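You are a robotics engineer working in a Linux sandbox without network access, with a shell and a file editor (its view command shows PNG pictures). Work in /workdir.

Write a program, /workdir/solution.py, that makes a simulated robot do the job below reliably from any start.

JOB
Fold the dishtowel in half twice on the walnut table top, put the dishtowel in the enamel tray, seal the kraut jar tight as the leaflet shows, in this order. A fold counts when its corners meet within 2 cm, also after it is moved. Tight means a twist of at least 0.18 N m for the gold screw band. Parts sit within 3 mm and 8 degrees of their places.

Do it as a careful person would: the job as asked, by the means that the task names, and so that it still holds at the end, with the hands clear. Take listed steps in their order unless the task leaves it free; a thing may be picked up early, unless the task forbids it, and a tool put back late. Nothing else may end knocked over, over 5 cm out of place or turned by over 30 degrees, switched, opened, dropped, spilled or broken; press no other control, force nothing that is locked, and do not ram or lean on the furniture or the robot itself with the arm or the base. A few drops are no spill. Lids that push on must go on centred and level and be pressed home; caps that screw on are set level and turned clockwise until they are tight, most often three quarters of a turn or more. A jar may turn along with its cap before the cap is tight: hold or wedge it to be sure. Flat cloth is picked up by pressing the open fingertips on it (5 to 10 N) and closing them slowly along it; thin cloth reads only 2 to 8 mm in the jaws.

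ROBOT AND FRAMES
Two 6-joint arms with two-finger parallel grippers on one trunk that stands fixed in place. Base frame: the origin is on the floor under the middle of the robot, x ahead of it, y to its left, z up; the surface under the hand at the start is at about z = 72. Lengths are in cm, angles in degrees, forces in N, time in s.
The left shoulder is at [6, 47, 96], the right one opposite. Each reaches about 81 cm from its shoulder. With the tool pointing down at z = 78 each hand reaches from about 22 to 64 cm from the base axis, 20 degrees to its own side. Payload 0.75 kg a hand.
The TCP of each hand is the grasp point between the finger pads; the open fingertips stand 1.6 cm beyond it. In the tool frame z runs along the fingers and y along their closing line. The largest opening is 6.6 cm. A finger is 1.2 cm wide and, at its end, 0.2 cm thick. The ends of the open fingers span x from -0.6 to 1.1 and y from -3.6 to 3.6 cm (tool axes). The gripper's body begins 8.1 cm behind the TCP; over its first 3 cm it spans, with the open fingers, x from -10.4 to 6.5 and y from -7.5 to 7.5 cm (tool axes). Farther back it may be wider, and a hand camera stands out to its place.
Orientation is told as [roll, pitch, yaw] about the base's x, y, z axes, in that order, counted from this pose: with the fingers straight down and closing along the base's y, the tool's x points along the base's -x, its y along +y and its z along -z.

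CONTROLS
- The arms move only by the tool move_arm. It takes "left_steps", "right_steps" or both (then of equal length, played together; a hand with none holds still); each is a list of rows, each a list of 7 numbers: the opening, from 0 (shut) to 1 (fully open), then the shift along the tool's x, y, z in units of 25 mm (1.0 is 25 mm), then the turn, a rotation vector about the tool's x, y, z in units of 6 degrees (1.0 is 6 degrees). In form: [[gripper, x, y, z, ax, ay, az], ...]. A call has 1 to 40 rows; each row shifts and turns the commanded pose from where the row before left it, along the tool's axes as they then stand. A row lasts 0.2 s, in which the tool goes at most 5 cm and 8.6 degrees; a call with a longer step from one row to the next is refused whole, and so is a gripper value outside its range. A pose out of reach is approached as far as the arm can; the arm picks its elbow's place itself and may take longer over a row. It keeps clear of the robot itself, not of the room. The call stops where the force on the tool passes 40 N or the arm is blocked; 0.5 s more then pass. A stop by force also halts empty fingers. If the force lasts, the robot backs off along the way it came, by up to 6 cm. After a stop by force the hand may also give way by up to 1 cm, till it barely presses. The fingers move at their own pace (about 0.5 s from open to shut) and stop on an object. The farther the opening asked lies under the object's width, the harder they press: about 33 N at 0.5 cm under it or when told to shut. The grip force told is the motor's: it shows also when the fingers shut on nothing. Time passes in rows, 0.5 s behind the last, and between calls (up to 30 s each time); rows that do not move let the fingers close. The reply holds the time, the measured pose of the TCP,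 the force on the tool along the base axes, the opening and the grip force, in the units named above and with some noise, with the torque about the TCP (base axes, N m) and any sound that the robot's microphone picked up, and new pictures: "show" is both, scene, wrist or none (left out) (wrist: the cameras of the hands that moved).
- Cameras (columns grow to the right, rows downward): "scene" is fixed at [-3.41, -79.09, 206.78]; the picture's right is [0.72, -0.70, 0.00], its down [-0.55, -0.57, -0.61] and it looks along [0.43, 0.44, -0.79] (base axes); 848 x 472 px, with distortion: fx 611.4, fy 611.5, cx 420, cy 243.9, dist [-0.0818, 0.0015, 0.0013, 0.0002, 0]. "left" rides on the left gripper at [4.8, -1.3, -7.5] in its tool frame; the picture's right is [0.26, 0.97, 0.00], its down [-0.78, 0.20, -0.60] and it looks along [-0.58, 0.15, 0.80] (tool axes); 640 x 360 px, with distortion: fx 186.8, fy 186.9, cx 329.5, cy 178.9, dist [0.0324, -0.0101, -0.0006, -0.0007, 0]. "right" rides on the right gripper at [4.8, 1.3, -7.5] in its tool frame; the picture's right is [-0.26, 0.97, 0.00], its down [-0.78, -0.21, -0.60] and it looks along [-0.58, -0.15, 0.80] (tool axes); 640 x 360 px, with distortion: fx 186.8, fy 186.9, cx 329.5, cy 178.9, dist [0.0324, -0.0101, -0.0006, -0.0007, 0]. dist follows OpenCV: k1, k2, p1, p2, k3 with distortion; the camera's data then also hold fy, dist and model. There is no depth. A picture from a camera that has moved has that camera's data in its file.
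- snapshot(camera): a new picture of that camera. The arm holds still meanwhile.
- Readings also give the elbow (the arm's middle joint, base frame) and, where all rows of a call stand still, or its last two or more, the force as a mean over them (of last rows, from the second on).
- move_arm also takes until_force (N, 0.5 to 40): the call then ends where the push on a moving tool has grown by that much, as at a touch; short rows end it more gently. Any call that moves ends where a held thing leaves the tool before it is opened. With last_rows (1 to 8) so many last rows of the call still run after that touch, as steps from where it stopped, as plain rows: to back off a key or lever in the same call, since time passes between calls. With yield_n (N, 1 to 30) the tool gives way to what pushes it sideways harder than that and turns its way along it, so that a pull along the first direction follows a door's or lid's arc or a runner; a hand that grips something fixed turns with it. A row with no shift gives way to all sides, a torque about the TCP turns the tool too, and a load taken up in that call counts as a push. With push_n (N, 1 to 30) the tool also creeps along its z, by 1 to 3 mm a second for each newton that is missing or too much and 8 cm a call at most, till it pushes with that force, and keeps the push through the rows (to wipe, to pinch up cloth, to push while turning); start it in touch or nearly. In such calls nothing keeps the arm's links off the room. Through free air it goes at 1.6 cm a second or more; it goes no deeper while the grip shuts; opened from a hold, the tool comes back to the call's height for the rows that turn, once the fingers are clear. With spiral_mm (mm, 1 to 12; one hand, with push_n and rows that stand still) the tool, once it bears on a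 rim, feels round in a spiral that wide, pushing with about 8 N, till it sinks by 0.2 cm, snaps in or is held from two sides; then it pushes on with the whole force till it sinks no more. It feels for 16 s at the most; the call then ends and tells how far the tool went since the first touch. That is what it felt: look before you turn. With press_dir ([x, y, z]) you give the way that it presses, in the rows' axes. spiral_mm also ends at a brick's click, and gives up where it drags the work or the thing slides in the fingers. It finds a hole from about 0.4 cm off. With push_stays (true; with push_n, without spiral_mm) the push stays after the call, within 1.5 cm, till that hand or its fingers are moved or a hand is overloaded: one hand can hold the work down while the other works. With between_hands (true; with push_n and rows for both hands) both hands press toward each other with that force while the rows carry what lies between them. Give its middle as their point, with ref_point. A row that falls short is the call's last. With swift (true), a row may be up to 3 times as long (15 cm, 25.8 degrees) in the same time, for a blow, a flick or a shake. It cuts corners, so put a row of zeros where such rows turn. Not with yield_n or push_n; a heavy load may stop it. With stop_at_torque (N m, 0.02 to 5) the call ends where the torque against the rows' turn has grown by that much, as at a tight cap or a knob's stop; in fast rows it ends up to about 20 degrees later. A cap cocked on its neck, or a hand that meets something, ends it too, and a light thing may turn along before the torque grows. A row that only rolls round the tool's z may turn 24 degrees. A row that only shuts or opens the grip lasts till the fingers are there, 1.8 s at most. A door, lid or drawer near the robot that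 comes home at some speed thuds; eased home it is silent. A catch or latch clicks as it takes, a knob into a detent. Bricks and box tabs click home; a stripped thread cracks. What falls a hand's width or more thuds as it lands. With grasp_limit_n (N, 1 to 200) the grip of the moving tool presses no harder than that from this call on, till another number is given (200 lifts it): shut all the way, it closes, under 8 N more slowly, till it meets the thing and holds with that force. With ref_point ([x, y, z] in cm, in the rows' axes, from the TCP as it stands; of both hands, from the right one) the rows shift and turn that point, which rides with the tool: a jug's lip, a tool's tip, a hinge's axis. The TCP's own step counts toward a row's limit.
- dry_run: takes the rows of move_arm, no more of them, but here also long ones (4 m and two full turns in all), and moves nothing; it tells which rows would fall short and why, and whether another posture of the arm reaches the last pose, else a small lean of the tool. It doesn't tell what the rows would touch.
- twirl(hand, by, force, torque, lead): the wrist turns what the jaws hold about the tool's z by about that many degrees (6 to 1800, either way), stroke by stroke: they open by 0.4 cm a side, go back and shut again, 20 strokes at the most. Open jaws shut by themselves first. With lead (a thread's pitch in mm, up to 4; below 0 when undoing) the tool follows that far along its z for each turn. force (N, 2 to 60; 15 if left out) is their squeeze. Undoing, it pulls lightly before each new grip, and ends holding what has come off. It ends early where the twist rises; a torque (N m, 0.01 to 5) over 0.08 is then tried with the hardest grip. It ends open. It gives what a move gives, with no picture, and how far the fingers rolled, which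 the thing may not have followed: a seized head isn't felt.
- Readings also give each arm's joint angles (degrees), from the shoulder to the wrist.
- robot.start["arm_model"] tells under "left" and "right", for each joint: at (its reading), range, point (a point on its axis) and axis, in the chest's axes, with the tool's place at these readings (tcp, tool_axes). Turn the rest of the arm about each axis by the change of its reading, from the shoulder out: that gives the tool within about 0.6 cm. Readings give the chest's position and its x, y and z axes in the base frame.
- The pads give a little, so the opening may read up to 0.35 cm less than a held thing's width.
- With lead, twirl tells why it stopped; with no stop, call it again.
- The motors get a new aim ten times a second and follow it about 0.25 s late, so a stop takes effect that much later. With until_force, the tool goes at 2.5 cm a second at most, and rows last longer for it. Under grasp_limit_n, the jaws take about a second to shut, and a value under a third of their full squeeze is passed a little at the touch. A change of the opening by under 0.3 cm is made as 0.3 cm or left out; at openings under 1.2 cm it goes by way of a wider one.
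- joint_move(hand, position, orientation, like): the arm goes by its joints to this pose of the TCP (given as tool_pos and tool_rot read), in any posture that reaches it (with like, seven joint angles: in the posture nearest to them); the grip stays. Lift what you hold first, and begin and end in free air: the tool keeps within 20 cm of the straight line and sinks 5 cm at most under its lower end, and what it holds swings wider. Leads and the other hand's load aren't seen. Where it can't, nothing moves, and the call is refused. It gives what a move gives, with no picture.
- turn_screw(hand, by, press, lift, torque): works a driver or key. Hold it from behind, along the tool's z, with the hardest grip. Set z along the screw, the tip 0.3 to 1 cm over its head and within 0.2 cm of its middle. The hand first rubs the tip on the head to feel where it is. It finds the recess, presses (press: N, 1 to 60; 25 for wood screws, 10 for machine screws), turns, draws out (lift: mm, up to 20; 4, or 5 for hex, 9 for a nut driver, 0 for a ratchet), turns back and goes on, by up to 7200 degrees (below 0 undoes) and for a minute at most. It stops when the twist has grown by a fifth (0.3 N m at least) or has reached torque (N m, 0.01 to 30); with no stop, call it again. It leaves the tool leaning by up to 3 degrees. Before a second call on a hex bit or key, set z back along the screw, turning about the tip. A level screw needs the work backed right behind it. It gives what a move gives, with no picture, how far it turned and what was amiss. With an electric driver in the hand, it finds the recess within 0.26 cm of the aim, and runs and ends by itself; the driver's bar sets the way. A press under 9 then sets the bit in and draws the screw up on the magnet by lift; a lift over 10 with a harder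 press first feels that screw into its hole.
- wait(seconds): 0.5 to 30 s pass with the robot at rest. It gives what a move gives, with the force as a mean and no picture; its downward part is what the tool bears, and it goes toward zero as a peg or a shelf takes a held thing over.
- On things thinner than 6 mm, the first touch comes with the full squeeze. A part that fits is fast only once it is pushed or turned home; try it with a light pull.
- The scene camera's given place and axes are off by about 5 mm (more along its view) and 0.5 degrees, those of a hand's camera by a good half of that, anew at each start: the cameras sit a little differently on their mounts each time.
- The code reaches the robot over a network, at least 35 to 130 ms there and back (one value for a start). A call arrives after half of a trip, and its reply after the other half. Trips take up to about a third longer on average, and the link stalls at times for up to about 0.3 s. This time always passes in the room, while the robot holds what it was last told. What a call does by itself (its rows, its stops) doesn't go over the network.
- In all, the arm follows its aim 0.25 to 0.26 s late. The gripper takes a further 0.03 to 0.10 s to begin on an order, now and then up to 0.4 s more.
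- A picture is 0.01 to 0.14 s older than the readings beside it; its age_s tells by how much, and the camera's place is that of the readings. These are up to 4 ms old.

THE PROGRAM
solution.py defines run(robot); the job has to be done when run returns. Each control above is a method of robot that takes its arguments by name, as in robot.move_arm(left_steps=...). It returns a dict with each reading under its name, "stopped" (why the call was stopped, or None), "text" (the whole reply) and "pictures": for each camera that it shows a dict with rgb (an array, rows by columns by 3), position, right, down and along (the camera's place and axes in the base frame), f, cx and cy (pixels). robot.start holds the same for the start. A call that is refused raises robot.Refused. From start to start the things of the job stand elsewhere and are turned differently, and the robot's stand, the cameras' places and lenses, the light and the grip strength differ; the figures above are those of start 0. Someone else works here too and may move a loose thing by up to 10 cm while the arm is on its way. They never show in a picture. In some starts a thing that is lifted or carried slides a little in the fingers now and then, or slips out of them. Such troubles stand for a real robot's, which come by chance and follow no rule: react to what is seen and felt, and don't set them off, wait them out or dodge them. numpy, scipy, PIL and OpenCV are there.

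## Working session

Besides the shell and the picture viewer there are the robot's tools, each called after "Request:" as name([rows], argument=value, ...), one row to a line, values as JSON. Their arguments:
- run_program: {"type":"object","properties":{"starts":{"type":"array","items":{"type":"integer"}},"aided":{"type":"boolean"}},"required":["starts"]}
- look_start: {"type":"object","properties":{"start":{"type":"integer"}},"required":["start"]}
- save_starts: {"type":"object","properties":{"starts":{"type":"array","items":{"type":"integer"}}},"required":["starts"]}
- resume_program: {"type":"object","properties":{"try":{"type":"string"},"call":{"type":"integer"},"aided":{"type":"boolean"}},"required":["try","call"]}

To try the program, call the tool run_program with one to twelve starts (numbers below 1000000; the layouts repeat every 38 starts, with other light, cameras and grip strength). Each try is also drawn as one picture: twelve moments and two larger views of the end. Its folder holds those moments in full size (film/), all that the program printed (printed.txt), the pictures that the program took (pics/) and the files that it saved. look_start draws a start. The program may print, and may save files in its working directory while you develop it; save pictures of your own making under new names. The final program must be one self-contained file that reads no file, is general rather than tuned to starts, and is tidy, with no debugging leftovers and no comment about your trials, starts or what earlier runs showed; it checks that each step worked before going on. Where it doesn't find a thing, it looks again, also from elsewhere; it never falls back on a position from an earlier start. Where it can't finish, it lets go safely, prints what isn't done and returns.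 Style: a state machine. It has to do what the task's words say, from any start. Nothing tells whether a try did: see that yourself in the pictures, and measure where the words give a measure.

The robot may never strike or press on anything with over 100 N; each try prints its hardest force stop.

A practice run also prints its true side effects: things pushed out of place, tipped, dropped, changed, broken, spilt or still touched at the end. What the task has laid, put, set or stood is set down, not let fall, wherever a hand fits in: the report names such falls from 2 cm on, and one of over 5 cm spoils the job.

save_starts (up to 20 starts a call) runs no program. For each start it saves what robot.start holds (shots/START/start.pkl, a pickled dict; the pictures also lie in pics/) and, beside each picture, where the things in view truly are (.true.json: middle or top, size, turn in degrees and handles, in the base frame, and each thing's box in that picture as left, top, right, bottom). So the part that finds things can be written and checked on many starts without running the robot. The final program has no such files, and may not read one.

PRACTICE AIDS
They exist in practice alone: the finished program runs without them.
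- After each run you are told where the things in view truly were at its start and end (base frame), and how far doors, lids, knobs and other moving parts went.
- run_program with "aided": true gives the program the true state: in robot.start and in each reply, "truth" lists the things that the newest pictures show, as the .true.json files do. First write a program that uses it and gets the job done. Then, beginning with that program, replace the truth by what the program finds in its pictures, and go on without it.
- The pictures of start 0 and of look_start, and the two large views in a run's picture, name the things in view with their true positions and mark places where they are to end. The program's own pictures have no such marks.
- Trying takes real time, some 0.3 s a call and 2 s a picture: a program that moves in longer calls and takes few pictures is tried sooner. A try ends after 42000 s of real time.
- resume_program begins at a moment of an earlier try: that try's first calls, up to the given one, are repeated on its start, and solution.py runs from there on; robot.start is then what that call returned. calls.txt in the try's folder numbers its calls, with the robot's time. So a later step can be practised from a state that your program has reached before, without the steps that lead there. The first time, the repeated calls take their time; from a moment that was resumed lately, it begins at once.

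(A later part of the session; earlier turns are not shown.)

```bash
cd /workdir; F='grep -v -e stack -e side -e inspected -e low.look -e at.grasp -e .load -e ^..File -e ^....'; echo == 10; sed -n '/===== gasket/,$p' runs/023_start10/log.txt | grep -v -e stack -e '] side' -e inspected -e low.look -e at.grasp -e '] load' -e squeezed | sed -e 's/ t[0-9]*\]/]/' -e 's/  */ /g' | cut -c1-130
```

```text
== 10
[65] ===== gasket
[76] gripped 4.96
[87] over [ 0.07 -0.02 0.24] [ 2.5 -1.9 0.6] [0. 0.] z11.7 T0
[88] down [ 0.04 -0.05 0.15] [-1.83 1.45 0.74] [ 0. -0.1] z11.6 T0
[92] let go [ 0. -0.1] z11.2 T3
[105] centred [0. 0.] z11.2 T2
[108] seated [-0.02 0.03 0.16] gasket [44.1 14.5 83.5] lean 3 m1.06 err [-0.2 -0.04 0.02] T2 [0. 0.] z11.2 T2
[108] ===== lid
[117] gripped 2.29
[128] over [-0. -0.11 0.29] [ 4.1 -4.1 1.3] [ 0. -0.2] z11.7 T1
[129] down [-0.03 -0.05 0.02] [ 4.4 -4.26 2.17] [ 0. -0.1] z11.5 T1
[133] let go [0. 0.] z11.1 T2
[146] centred [0. 0.] z11.1 T2
[149] seated [0.03 0.01 0.1 ] lid [44.1 14.4 84.1] lean 3 m0.54 err [-0.19 -0.14 -0.05] T2 [0. 0.] z11.1 T2
[149] ===== band
[156] gripped 5.74
[167] over [ 0.1 -0.06 0.4 ] [ 4.3 -4.8 -0.3] [ 0.1 -0.1] z12.4 T1
[168] down [ 0.12 -0.02 0.05] [ 0.3 -0.89 0.63] [ 0.1 -0.1] z12.0 T1
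[169] stir 0.25 [-0.11 0.17 -0.31] [ 2.4 -1.5 -1.1] [-0.1 0.1] z11.7 T0
[170] sunk [-0.18 0.11 -1.09] [ 8.43 -8.39 9.37] [0. 0.] z11.0 T0
[171] screw 98 -0.29 [-0.38 -0.25 0.13] -1.41 [-5.1 5. 20.1] -82.0 -31.0 [0. 0.] z10.9 T0
[172] screw 38 -0.38 [-0.25 -0.26 0.1 ] -1.21 [-7.1 6.8 20.5] -143.0 -31.0 [0. 0.] z10.9 T0
[173] screw -22 -0.49 [-0.15 -0.43 0.1 ] -1.08 [-3.3 2.3 21.1] 157.0 -32.0 [0. 0.] z10.8 T0
[174] screw -81 -0.57 [0.02 0.31 0.15] -1.28 [11. -8.7 12.8] 97.0 -32.0 [0. 0.] z10.7 T0
[175] screw -141 -0.66 [0.09 0.32 0.14] -1.25 [ 11.9 -11.1 13.6] 37.0 -32.0 [0. 0.] z10.7 T0
[176] screw -160 -0.68 [0.34 0.1 0.1 ] -1.04 [ 11.3 -10.1 13.6] 18.0 -32.0 [0. 0.] z10.6 T0
[185] screw 93 -0.53 [-0.03 0.19 0.1 ] -0.85 [-0.8 -2.3 13.7] -43.0 -33.0 [0. 0.] z10.6 T0
[186] screw 33 -0.66 [ 0.01 -0.14 0.1 ] -0.91 [-11.4 6.7 25.8] -103.0 -33.0 [0. 0.] z10.5 T0
[187] screw -27 -0.96 [0.03 0.09 0.11] -1.37 [-5.2 3.8 25.7] -164.0 -33.0 [0. 0.] z10.4 T0
[188] screw -86 -1.18 [-0.19 -0.37 0.37] -2.51 [ 0.1 0.8 16. ] 138.0 -45.0 [0. 0.] z10.4 T0
[189] screw -146 -1.58 [-0.23 0.09 0.36] -2.09 [ 6. -6.1 11.1] 78.0 -105.0 [0. 0.] z10.4 T0
[198] STOP stopped in row 3 (left hand): the force on the tool passed its limit at 40 N (the readings are from after the stop); th
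[198] screw 153 -0.37 [0.15 0.29 0.01] 0.0 [ 1.2 -2.3 2. ] 77.0 -106.0 [0. 0.] z10.4 T0
[199] STOP stopped in row 9 (left hand): the held thing left the tool; the commanded pose is now the measured one
[199] screw 114 -0.37 [ 0.04 0.21 -0.03] 0.0 [ 1.8 -1.6 3. ] 46.0 -137.0 [0. 0.] z10.4 T0
[200] screw 54 -0.4 [-0.33 -0.13 0.19] -1.01 [-9.5 6.7 19.2] 46.0 -137.0 [0. 0.] z10.4 T0
[201] screw -4 -0.63 [ 0.16 -0.36 0.46] -2.24 [-11.3 5.6 22.1] 39.0 -143.0 [0. 0.] z10.4 T0
[202] screw -64 -0.63 [-0.31 -0.52 0.43] -1.78 [-9.6 14.7 20.7] -14.0 164.0 [0. 0.] z10.4 T0
[203] screw -123 -0.6 [-0.09 0.09 0.29] -1.67 [ 14. -11.4 12.9] -74.0 105.0 [0. 0.] z10.4 T0
[207] let go [0. 0.] z10.4 T0
[210] seated [ 0.48 0.01 -0.06] band [45.6 13.6 83.5] lean 2 m0.61 err [-0.51 -0.19 0.17] T0 [0. 0.] z10.4 T0
[210] ===== bung
[221] gripped 1.59
[231] over [-0.03 0. 0.28] [-10. 9.7 -3.1] [-0.8 -0.1] z13.3 T1
[232] down [ 0.11 -0.05 -0.02] [ 8.42 -7.26 9.54] [-0.7 -0.2] z13.1 T1
[233] stir 0.25 [ 0.02 0.04 -0.02] [-6. 4.5 0.5] [-0.8 -0.1] z13.1 T1
[234] stir 0.31 [ 0.12 0.07 -0.05] [ 2.3 -1.4 4.8] [-0.7 0. ] z13.1 T0
[235] stir 0.38 [-0.33 -0.14 -0.07] [ 4.3 -4.1 4.6] [-1.1 -0.3] z13.1 T1
[236] stir 0.44 [-0.1 0.13 -0.06] [-1.5 0.8 2.2] [-0.9 0. ] z13.1 T2
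[237] stir 0.51 [ 0.05 0.07 -0.09] [-10.9 9.1 -1.4] [-0.8 -0.1] z13.1 T2
[238] stir 0.57 [-0.02 -0.08 -0.07] [-0.6 -0.2 0.8] [-0.8 -0.2] z13.1 T2
[239] stir 0.64 [ 0.09 -0.18 -0.06] [-5.7 3.7 0.3] [-0.7 -0.2] z13.2 T2
[240] stir 0.70 [ 0.08 0.22 -0.08] [-10.5 9.9 -0.8] [-0.7 0.2] z13.1 T2
[240] NOT IN
[241] sunk [ 0.22 0.12 -0.56] [ 3.31 -2.53 13.3 ] [-0.7 0.1] z13.0 T2
[245] let go [ 0.1 -0.1] z12.2 T41
[249] touch [-0.09 -0.01 0.18] [ 0.8 -0.3 2.6] [0.3 0. ] z12.0 T32
[250] push 8 [-0.32 0.08 -0.82] [-4.34 2.05 6.03] [0.2 0. ] z12.0 T24
[251] push 14 [-0.32 0.11 -0.81] [ 4.41 -6.32 2.83] [0.2 0. ] z12.0 T24
[252] push 20 [-0.33 0.12 -0.82] [ 5.61 -6.05 9.11] [0.3 0. ] z12.0 T24
[253] push 26 [-0.32 0.13 -0.84] [ 12.05 -11.44 19.79] [0.3 0. ] z12.0 T24
[254] push 31 [-0.36 0.14 -0.84] [10.2 -8.05 23.47] [0.2 0. ] z12.0 T24
[258] seated [0.44 0.05 0.27] bung [46.3 13.6 85.3] lean 0 m0.45 err [ 0.11 -0.08 -0.21] T21 [0.2 0. ] z12.1 T21
[258] ===== chamber
[269] gripped 3.11
[280] over [ 0.1 -0.07 0.3 ] [ 3.2 -2.3 1.3] [ 0.3 -0.1] z14.2 T1
[281] down [ 0.09 0.03 -0.38] [ 5.47 -3.14 3.38] [0.3 0. ] z13.5 T1
[282] sunk [-0.04 -0. -1.52] [ 4.78 -4.61 10.67] [ 0.1 -0.1] z12.3 T4
[286] let go [ 0.1 -0.1] z12.3 T4
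[290] touch [0.15 0.01 0.29] [ 9.4 -9.3 10. ] [ 0.1 -0.1] z12.2 T4
[291] push 8 [-0.02 -0.05 0.19] [ 9.71 -8.44 17.07] [ 0.1 -0.1] z12.3 T2
[292] push 14 [-0.12 0.03 0.14] [ 11.8 -10.04 31.96] [ 0. -0.1] z12.3 T0
[293] STOP stopped in row 3 (left hand): the force on the tool passed its limit at 40 N (the readings are from after the stop); th
[293] push 20 [-0.1 -0. 0.19] [ 8.08 -6.5 36.26] [ 0. -0.1] z12.3 T0
[297] seated [ 0. -0.06 -0.08] chamber [45.9 13.6 87. ] lean 1 m0.44 err [-0.24 -0.03 0.24] T0 [ 0. -0.1] z12.3 T0
[297] ===== bell
[307] gripped 1.85
[318] over [-0.05 0.1 0.16] [ 6.5 -5.7 -0.2] [-0.1 0. ] z17.9 T1
[319] down [ 0.07 -0.09 0.04] [-3.6 3.93 -0.48] [-0.1 -0.2] z17.8 T1
[320] stir 0.25 [-0.13 0.11 -0.25] [ 2.7 -3.4 1.8] [-0.2 0. ] z17.5 T1
[321] sunk [-0.08 0.12 -2.03] [ 5.66 -5.13 1.25] [-0.2 0. ] z15.8 T0
[325] let go [ 0. -0.1] z14.7 T0
[328] seated [0.01 0.03 0.45] bell [45.8 13.6 88.2] lean 1 m0.50 err [-0.28 -0.04 -0.04] T0 [ 0. -0.1] z14.7 T0
[328] ===== cap
[340] gripped 3.77
[348] over [-0.02 0.03 0.27] [ 2. -2. -0.9] [-0.1 -0.2] z17.8 T3
[349] down [-0.04 0.14 -0.43] [ 3.84 -4.82 2.06] [-0.1 -0.1] z17.2 T3
[350] sunk [-0.08 0.23 -1.4 ] [ 3.1 -3.72 9.74] [0. 0.1] z16.8 T0
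[354] let go [0. 0.] z16.8 T0
[359] touch [ 0.13 -0.04 0.51] [ 8. -7.2 10. ] [ 0. -0.1] z16.8 T0
[360] SOUND heard snap
[360] push 8 [ 0.11 -0.03 0.38] [-0.1 0.67 17.94] [0. 0.] z16.6 T0
[361] push 14 [ 0.1 -0.02 0.37] [ 4.73 -2.91 28.86] [0. 0.] z16.6 T1
[362] STOP stopped in row 3 (left hand): the force on the tool passed its limit at 41 N (the readings are from after the stop); th
[362] push 20 [ 0.1 -0.02 0.4 ] [10.49 -7.84 41.52] [0. 0.] z16.7 T0
[366] seated [-0.01 -0.01 0.32] cap [45.9 13.6 89.4] lean 1 m0.78 err [-0.23 -0.02 -0.06] T0 [ 0. -0.1] z16.7 T0
```

```bash
cd /workdir; ls -la --time-style=full-iso runs/023_start*/log.txt | cut -c30-; f(){ sed -n "/$2/,/$3/p" runs/023_start$1/log.txt | grep -v -e '] side' -e inspected -e low.look -e at.grasp -e '] load' -e squeezed -e '^ ' | sed -e 's/ t[0-9]*\]/]/' -e 's/  */ /g' | cut -c1-120; }; for s in 0 3 4 6; do echo == $s; grep -e 'jar there' -e TROUBLE -e centred -e 'let go' runs/023_start$s/log.txt | head -8| sed -e 's/ t[0-9]*\]/]/' -e 's/  */ /g' | cut -c1-110; f $s '== band' '== bung' | grep -v -e 'over' | tail -n +4; done
```

```text
6 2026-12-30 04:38:19.690192527 +0000 runs/023_start0/log.txt
4 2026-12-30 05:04:39.770250277 +0000 runs/023_start10/log.txt
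5 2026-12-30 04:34:09.918183398 +0000 runs/023_start3/log.txt
0 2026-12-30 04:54:04.962227075 +0000 runs/023_start4/log.txt
4 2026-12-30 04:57:49.878235296 +0000 runs/023_start6/log.txt
== 0
[28] TROUBLE a move was cut short: stopped in row 3 (left hand): the force on the tool passed its limit at 40 
[41] jar there [0.44 0.62 0.04] 5.08 [ 7.7 -11.8 -15.6]
[74] let go [-0.1 0.1] z9.2 T0
[103] let go [-0.1 -0.1] z11.1 T4
[115] centred [0. 0.] z11.2 T2
[143] let go [ 0. -0.1] z11.1 T2
[156] centred [ 0. -0.1] z11.1 T1
[206] TROUBLE a move was cut short: stopped in row 3 (left hand): the force on the tool passed its limit at 43
[182] stir 0.25 [-0.14 0.05 -0.31] [-5.6 5.5 -0.8] [-0.2 0.1] z11.5 T3
[183] sunk [-0.08 -0.04 -0.95] [ 9.24 -7.85 9.62] [0. 0.] z11.0 T0
[184] screw 89 -0.18 [-0.25 -0.11 0.11] -0.64 [-7.3 6.9 16.8] 78.0 87.0 [0. 0.] z10.9 T0
[185] screw 31 -0.31 [-0.52 0.07 0.16] -0.75 [-10.6 12.2 18.2] 18.0 87.0 [0. 0.] z10.9 T0
[186] screw -27 -0.4 [0.03 0.29 0.2 ] -0.52 [11.2 -9.7 8.3] -41.0 87.0 [0. 0.] z10.8 T0
[187] screw -85 -0.47 [0.1 0.3 0.19] -0.76 [ 11.7 -11.4 7.9] -101.0 87.0 [0. 0.] z10.7 T0
[188] screw -146 -0.56 [0.36 0.21 0.14] -0.89 [ 11.1 -13.2 10.4] -161.0 83.0 [0. 0.1] z10.7 T0
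[194] screw 96 -0.64 [0.11 0.14 0.19] -1.31 [ 9.7 -10.4 13.2] 139.0 82.0 [0. 0.] z10.6 T0
[195] screw 36 -0.74 [0.15 0.31 0.16] -0.88 [ 8.2 -8.7 10.6] 78.0 82.0 [0. 0.] z10.5 T0
[196] screw -24 -0.83 [0.05 0.09 0.19] -0.82 [ 4.2 -4.9 9.7] 18.0 82.0 [0. 0.] z10.5 T0
[197] screw -84 -0.91 [0.14 0.4 0.22] -0.9 [-7.3 6.8 15.6] -42.0 82.0 [0. 0.] z10.4 T0
[198] screw -143 -1.86 [-0.27 -0.18 0.27] -1.78 [-7. 5. 10.1] -92.0 43.0 [0. 0.] z10.4 T0
[199] screw -160 -2.03 [0.3 0.11 0.52] -2.09 [-1. 0.1 17.5] -108.0 27.0 [0. 0.] z10.4 T0
[206] STOP stopped in row 3 (left hand): the force on the tool passed its limit at 43 N (the readings are from after the
[206] TROUBLE a move was cut short: stopped in row 3 (left hand): the force on the tool passed its limit at 43 N (the re
[206] Traceback (most recent call last):
<run_path>.Trouble: a move was cut short: stopped in row 3 (left hand): the force on the tool passed its limit at 43 N (

== 3
[28] jar there [ 0.14 -0.17 -0.11] 5.06 [ 10.9 -9.9 -12.1]
[78] let go [-0.1 0. ] z9.2 T0
[106] let go [-0.1 0.1] z11.2 T3
[118] centred [-0.1 0. ] z11.2 T3
[145] let go [0. 0.] z11.1 T3
[157] centred [-0.1 0.1] z11.1 T3
[195] TROUBLE a move was cut short: stopped in row 3 (left hand): the force on the tool passed its limit at 40
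[183] sunk [-0.04 0.18 -1.09] [ 6.68 -6.42 8.04] [-0.1 0. ] z11.0 T1
[184] screw 86 -1.29 [-0.24 -0.42 0.07] -0.75 [-3.9 2.1 13.7] -121.0 154.0 [0. 0.] z10.9 T0
[185] screw 28 -1.66 [0.16 0.01 0.62] -2.89 [-9.6 8.2 24.7] -179.0 98.0 [0. 0.] z10.9 T0
[186] STOP stopped in row 3 (left hand): the torque grew by the amount asked; the commanded pose is now the measured one
[186] screw 23 -1.62 [ 0.47 0.4 -0.15] 0.0 [ 6.9 -6. 5.1] 177.0 93.0 [0. 0.] z11.0 T0
[187] screw -33 -1.66 [0.9 0.01 0.36] -3.03 [ 8.9 0.8 21.5] 120.0 37.0 [0. 0.] z11.0 T0
[188] STOP stopped in row 12 (left hand): the torque grew by the amount asked; the commanded pose is now the measured on
[188] screw -76 -1.6 [-0.26 -0.49 -0.16] 0.0 [-5.2 2.6 -2.8] 76.0 -7.0 [0. 0.] z11.0 T0
[189] STOP stopped in row 3 (left hand): the torque grew by the amount asked; the commanded pose is now the measured one
[189] screw -76 -1.61 [ 0.08 0.13 -0.14] 0.0 [ 4.1 -4.3 1. ] 76.0 -7.0 [0.1 0. ] z11.0 T0
[195] STOP stopped in row 3 (left hand): the force on the tool passed its limit at 40 N (the readings are from after the
[195] TROUBLE a move was cut short: stopped in row 3 (left hand): the force on the tool passed its limit at 40 N (the re
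[195] Traceback (most recent call last):
<run_path>.Trouble: a move was cut short: stopped in row 3 (left hand): the force on the tool passed its limit at 40 N (

== 4
[27] jar there [0.21 0.04 0.13] 5.07 [-8.7 13.7 -5.3]
[59] let go [0.1 0.1] z9.2 T0
[83] let go [0. 0.1] z11.2 T2
[94] centred [-0.1 0. ] z11.2 T2
[120] let go [-0.1 -0.2] z11.1 T4
[132] centred [-0.1 0. ] z11.1 T2
[139] TROUBLE the band is no longer there
[200] let go [-3.6 4.7] z-0.1 T90
[161] down [ 0.05 0.05 -0.12] [ 5.81 -5.16 2.01] [ 0. -0.1] z11.9 T1
[162] stir 0.25 [-0.09 0.1 -0.22] [-1.6 2. -0.6] [-0.2 0. ] z11.8 T2
[163] sunk [-0.13 0.2 -1.14] [ 7.82 -7.12 8.85] [0. 0.] z11.0 T0
[164] screw 90 -0.41 [-0.15 -0.21 0.04] -1.23 [ 7.2 -6.5 13.4] 15.0 -83.0 [0. 0.] z10.9 T0
[165] screw 29 -0.49 [-0.18 -0.29 -0.01] -1.37 [ 4.2 -3.8 14. ] -45.0 -83.0 [-0.1 0. ] z10.9 T0
[166] screw -30 -1.7 [ 0.48 -0.84 0.56] -3.02 [-10.3 18. 23.7] -103.0 -135.0 [0. 0.] z10.9 T1
[167] STOP stopped in row 3 (left hand): the force on the tool passed its limit at 49 N (the readings are from after the
[167] screw -31 -1.62 [-0.25 -0.28 0.01] 0.0 [-2.7 3.8 -1.3] -104.0 -136.0 [ 0. -0.1] z10.9 T1
[168] STOP stopped in row 3 (left hand): the force on the tool passed its limit at 46 N (the readings are from after the
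[168] screw -32 -1.68 [-0.35 -0.58 -0.16] 0.0 [ 0. -0.7 1.6] -105.0 -137.0 [0. 0.] z10.9 T0
[169] screw -88 -1.66 [-0.19 -0.81 0.56] -2.93 [-1.2 10.2 24.1] -161.0 173.0 [0. 0.] z10.9 T0
[178] STOP stopped in row 3 (left hand): the force on the tool passed its limit at 48 N (the readings are from after the
[178] screw 150 -0.36 [-0.23 -0.15 0.02] 0.0 [-9.6 9.5 -2.2] -170.0 170.0 [0. 0.] z10.8 T0
[179] screw 90 -0.44 [ 0.01 -0.02 0.07] -0.82 [ 6.6 -9.7 18.5] 148.0 170.0 [0. 0.] z10.8 T0
[180] screw 30 -0.49 [-0.34 0.03 0.19] -1.34 [-17.4 11.3 28.8] 133.0 170.0 [0. 0.] z10.8 T0
[181] STOP stopped in row 13 (left hand): the force on the tool passed its limit at 40 N (the readings are from after th
[181] screw -23 -0.51 [ 0.24 0.24 -0.04] 0.0 [ 10.5 -11.1 6.2] 127.0 169.0 [0. 0.] z10.8 T0
[182] screw -80 -0.85 [0.18 0.13 0.48] -2.57 [-5.2 10. 28.1] 87.0 135.0 [0. 0.] z10.8 T0
[183] screw -141 -0.77 [0.13 0.1 0.15] -1.33 [ 13.4 -10. 16.1] 28.0 80.0 [-0.1 0. ] z10.8 T0
[191] STOP stopped in row 4 (left hand): the held thing left the tool; the commanded pose is now the measured one
[191] screw 146 -2.54 [-0.34 -0.17 -0.04] 0.0 [-2. 2.1 -1.2] 29.0 104.0 [ 0. -0.1] z10.7 T0
[192] screw 88 -4.55 [-0.55 0.15 0.21] -1.5 [ 0.3 8. 11. ] 48.0 104.0 [-0.2 -0.2] z10.8 T2
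[193] screw 28 -7.02 [-0.27 -0.02 0.18] -1.35 [12.2 -9.7 -1.8] 51.0 102.0 [-0.9 0. ] z10.6 T9
[194] screw -32 -6.93 [-0.59 0.07 0.05] -1.11 [ 1. -0.3 9.1] 14.0 59.0 [-2.2 2.4] z8.9 T32
[195] screw -92 -7.74 [0.05 0.17 0.06] -1.01 [ 4.1 -3.9 3.4] 51.0 51.0 [-4.6 3.7] z-0.1 T90
[196] screw -153 -9.8 [0. 0.08 0.06] -0.75 [-8. 7.2 3.1] 51.0 51.0 [-4.6 3.8] z-0.1 T90
[200] let go [-3.6 4.7] z-0.1 T90
[202] stack jar [40.3 12.5 77.8] lean 0 m-0.04 err [8.24 2.71 1.81] T90 [0. 0. 0.]
[202] stack band [40.3 12.5 83.6] lean 0 m-0.17 err [11.81 -2.03 7.64] T90 [-0.04 -0.07 10.63]
[203] seated [-0.01 -0.02 -0.48] band [40.3 12.5 83.2] lean 1 m-0.03 err [11.82 -2.02 7.16] T90 [-3.6 4.7] z-0.1 T90
[203] ===== bung
== 6
[30] jar there [ 0.25 -0.14 0.31] 5.03 [-6.9 13.9 -4.6]
[62] let go [-0.1 0.1] z9.2 T0
[90] let go [-0.1 -0.1] z11.2 T3
[103] centred [0. 0.] z11.2 T3
[131] let go [-0.1 0. ] z11.1 T3
[143] centred [-0.1 -0.1] z11.1 T3
[203] let go [0. 0.] z10.4 T0
[233] let go [ 3.4 20.7] z0.0 T180
[169] stir 0.25 [-0.01 0.08 -0.25] [ 4. -5.1 1.1] [-0.1 -0.1] z11.7 T3
[170] sunk [ 0.09 0.12 -1.13] [ 8.02 -11.35 11.57] [0. 0.] z11.0 T0
[171] screw 99 -0.31 [0.07 0.19 0.06] -0.72 [ 9.3 -11.4 14.7] 174.0 -76.0 [-0.1 0. ] z10.9 T0
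[172] screw 39 -0.39 [0.19 0.28 0.03] -0.93 [ 9.7 -12.4 14.8] 114.0 -76.0 [0. 0.] z10.9 T0
[173] screw -23 -0.48 [0.35 0.06 0.01] -0.96 [ 0.7 -3.6 24.8] 54.0 -77.0 [0. 0.] z10.8 T0
[174] screw -84 -0.62 [-0.3 -0.41 0.07] -0.65 [-8.4 9. 21.3] -6.0 -77.0 [0. 0.] z10.7 T0
[175] screw -143 -0.92 [-0.41 -0.19 0.09] -0.85 [-8.4 9.6 20.4] -67.0 -77.0 [0. 0.] z10.7 T0
[176] screw -160 -1.45 [0.07 0.19 0.12] -0.6 [-0.4 -0.9 19.4] -84.0 -77.0 [0. 0.] z10.6 T0
[183] screw 93 -0.49 [0.18 0.11 0.02] -0.66 [ 6. -9.5 21.2] -145.0 -77.0 [0. 0.] z10.6 T0
[184] screw 33 -0.72 [-0.19 0.08 0.11] -1.08 [ 12.4 -14.6 16.3] 155.0 -77.0 [0. 0.] z10.5 T0
[185] screw -27 -0.87 [0.19 0.19 0.09] -0.99 [ 12.7 -16.4 14.9] 95.0 -77.0 [0. 0.] z10.4 T0
[186] screw -85 -1.11 [-0.07 -0.02 0.45] -2.06 [ 7.9 -8.8 14. ] 37.0 -89.0 [0. 0.] z10.4 T0
[187] screw -145 -2.06 [-0.34 -0.12 0.4 ] -2.44 [ 1.5 -0.5 16.8] -20.0 -145.0 [0. 0.] z10.4 T0
[194] screw 95 -1.19 [-0.02 -0.14 0.49] -2.39 [-2. 4.2 17.1] -73.0 162.0 [0. 0.] z10.4 T0
[195] screw 34 -2.17 [-0.53 -0.02 0.29] -1.74 [-1.7 3.8 14.5] -123.0 113.0 [0. 0.] z10.4 T0
[196] screw -25 -2.2 [-0.25 -0.22 0.58] -2.56 [-0.1 1.7 22.3] -176.0 59.0 [0. 0.] z10.4 T0
[197] STOP stopped in row 7 (left hand): the held thing left the tool; the commanded pose is now the measured one
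[197] screw -48 -3.41 [0.2 0.27 0.03] 0.0 [ 4.8 -6.5 -3. ] -168.0 67.0 [0. 0.] z10.4 T0
[198] screw -106 -3.74 [-0.09 0.37 0.15] -1.23 [12.2 -9.6 3.3] -165.0 71.0 [-0.7 -0.2] z10.4 T8
[199] screw -160 -4.07 [0.02 0.12 0.1 ] -1.18 [ 5.7 -1.4 3.3] -158.0 77.0 [-0.1 0. ] z10.4 T1
[203] let go [0. 0.] z10.4 T0
[205] stack jar [35.9 8.2 77.8] lean 0 m-0.05 err [1.79 4.35 0.13] T0 [0. 0. 0.]
[205] stack band [35.9 8.1 83.6] lean 0 m0.05 err [1.79 4.32 0.35] T0 [-0.04 -0.05 10.62]
[206] seated [ 0.03 -0.04 0. ] band [35.9 8.1 83.6] lean 0 m0.09 err [1.8 4.28 0.35] T0 [0. 0.] z10.4 T0
[206] ===== bung
```

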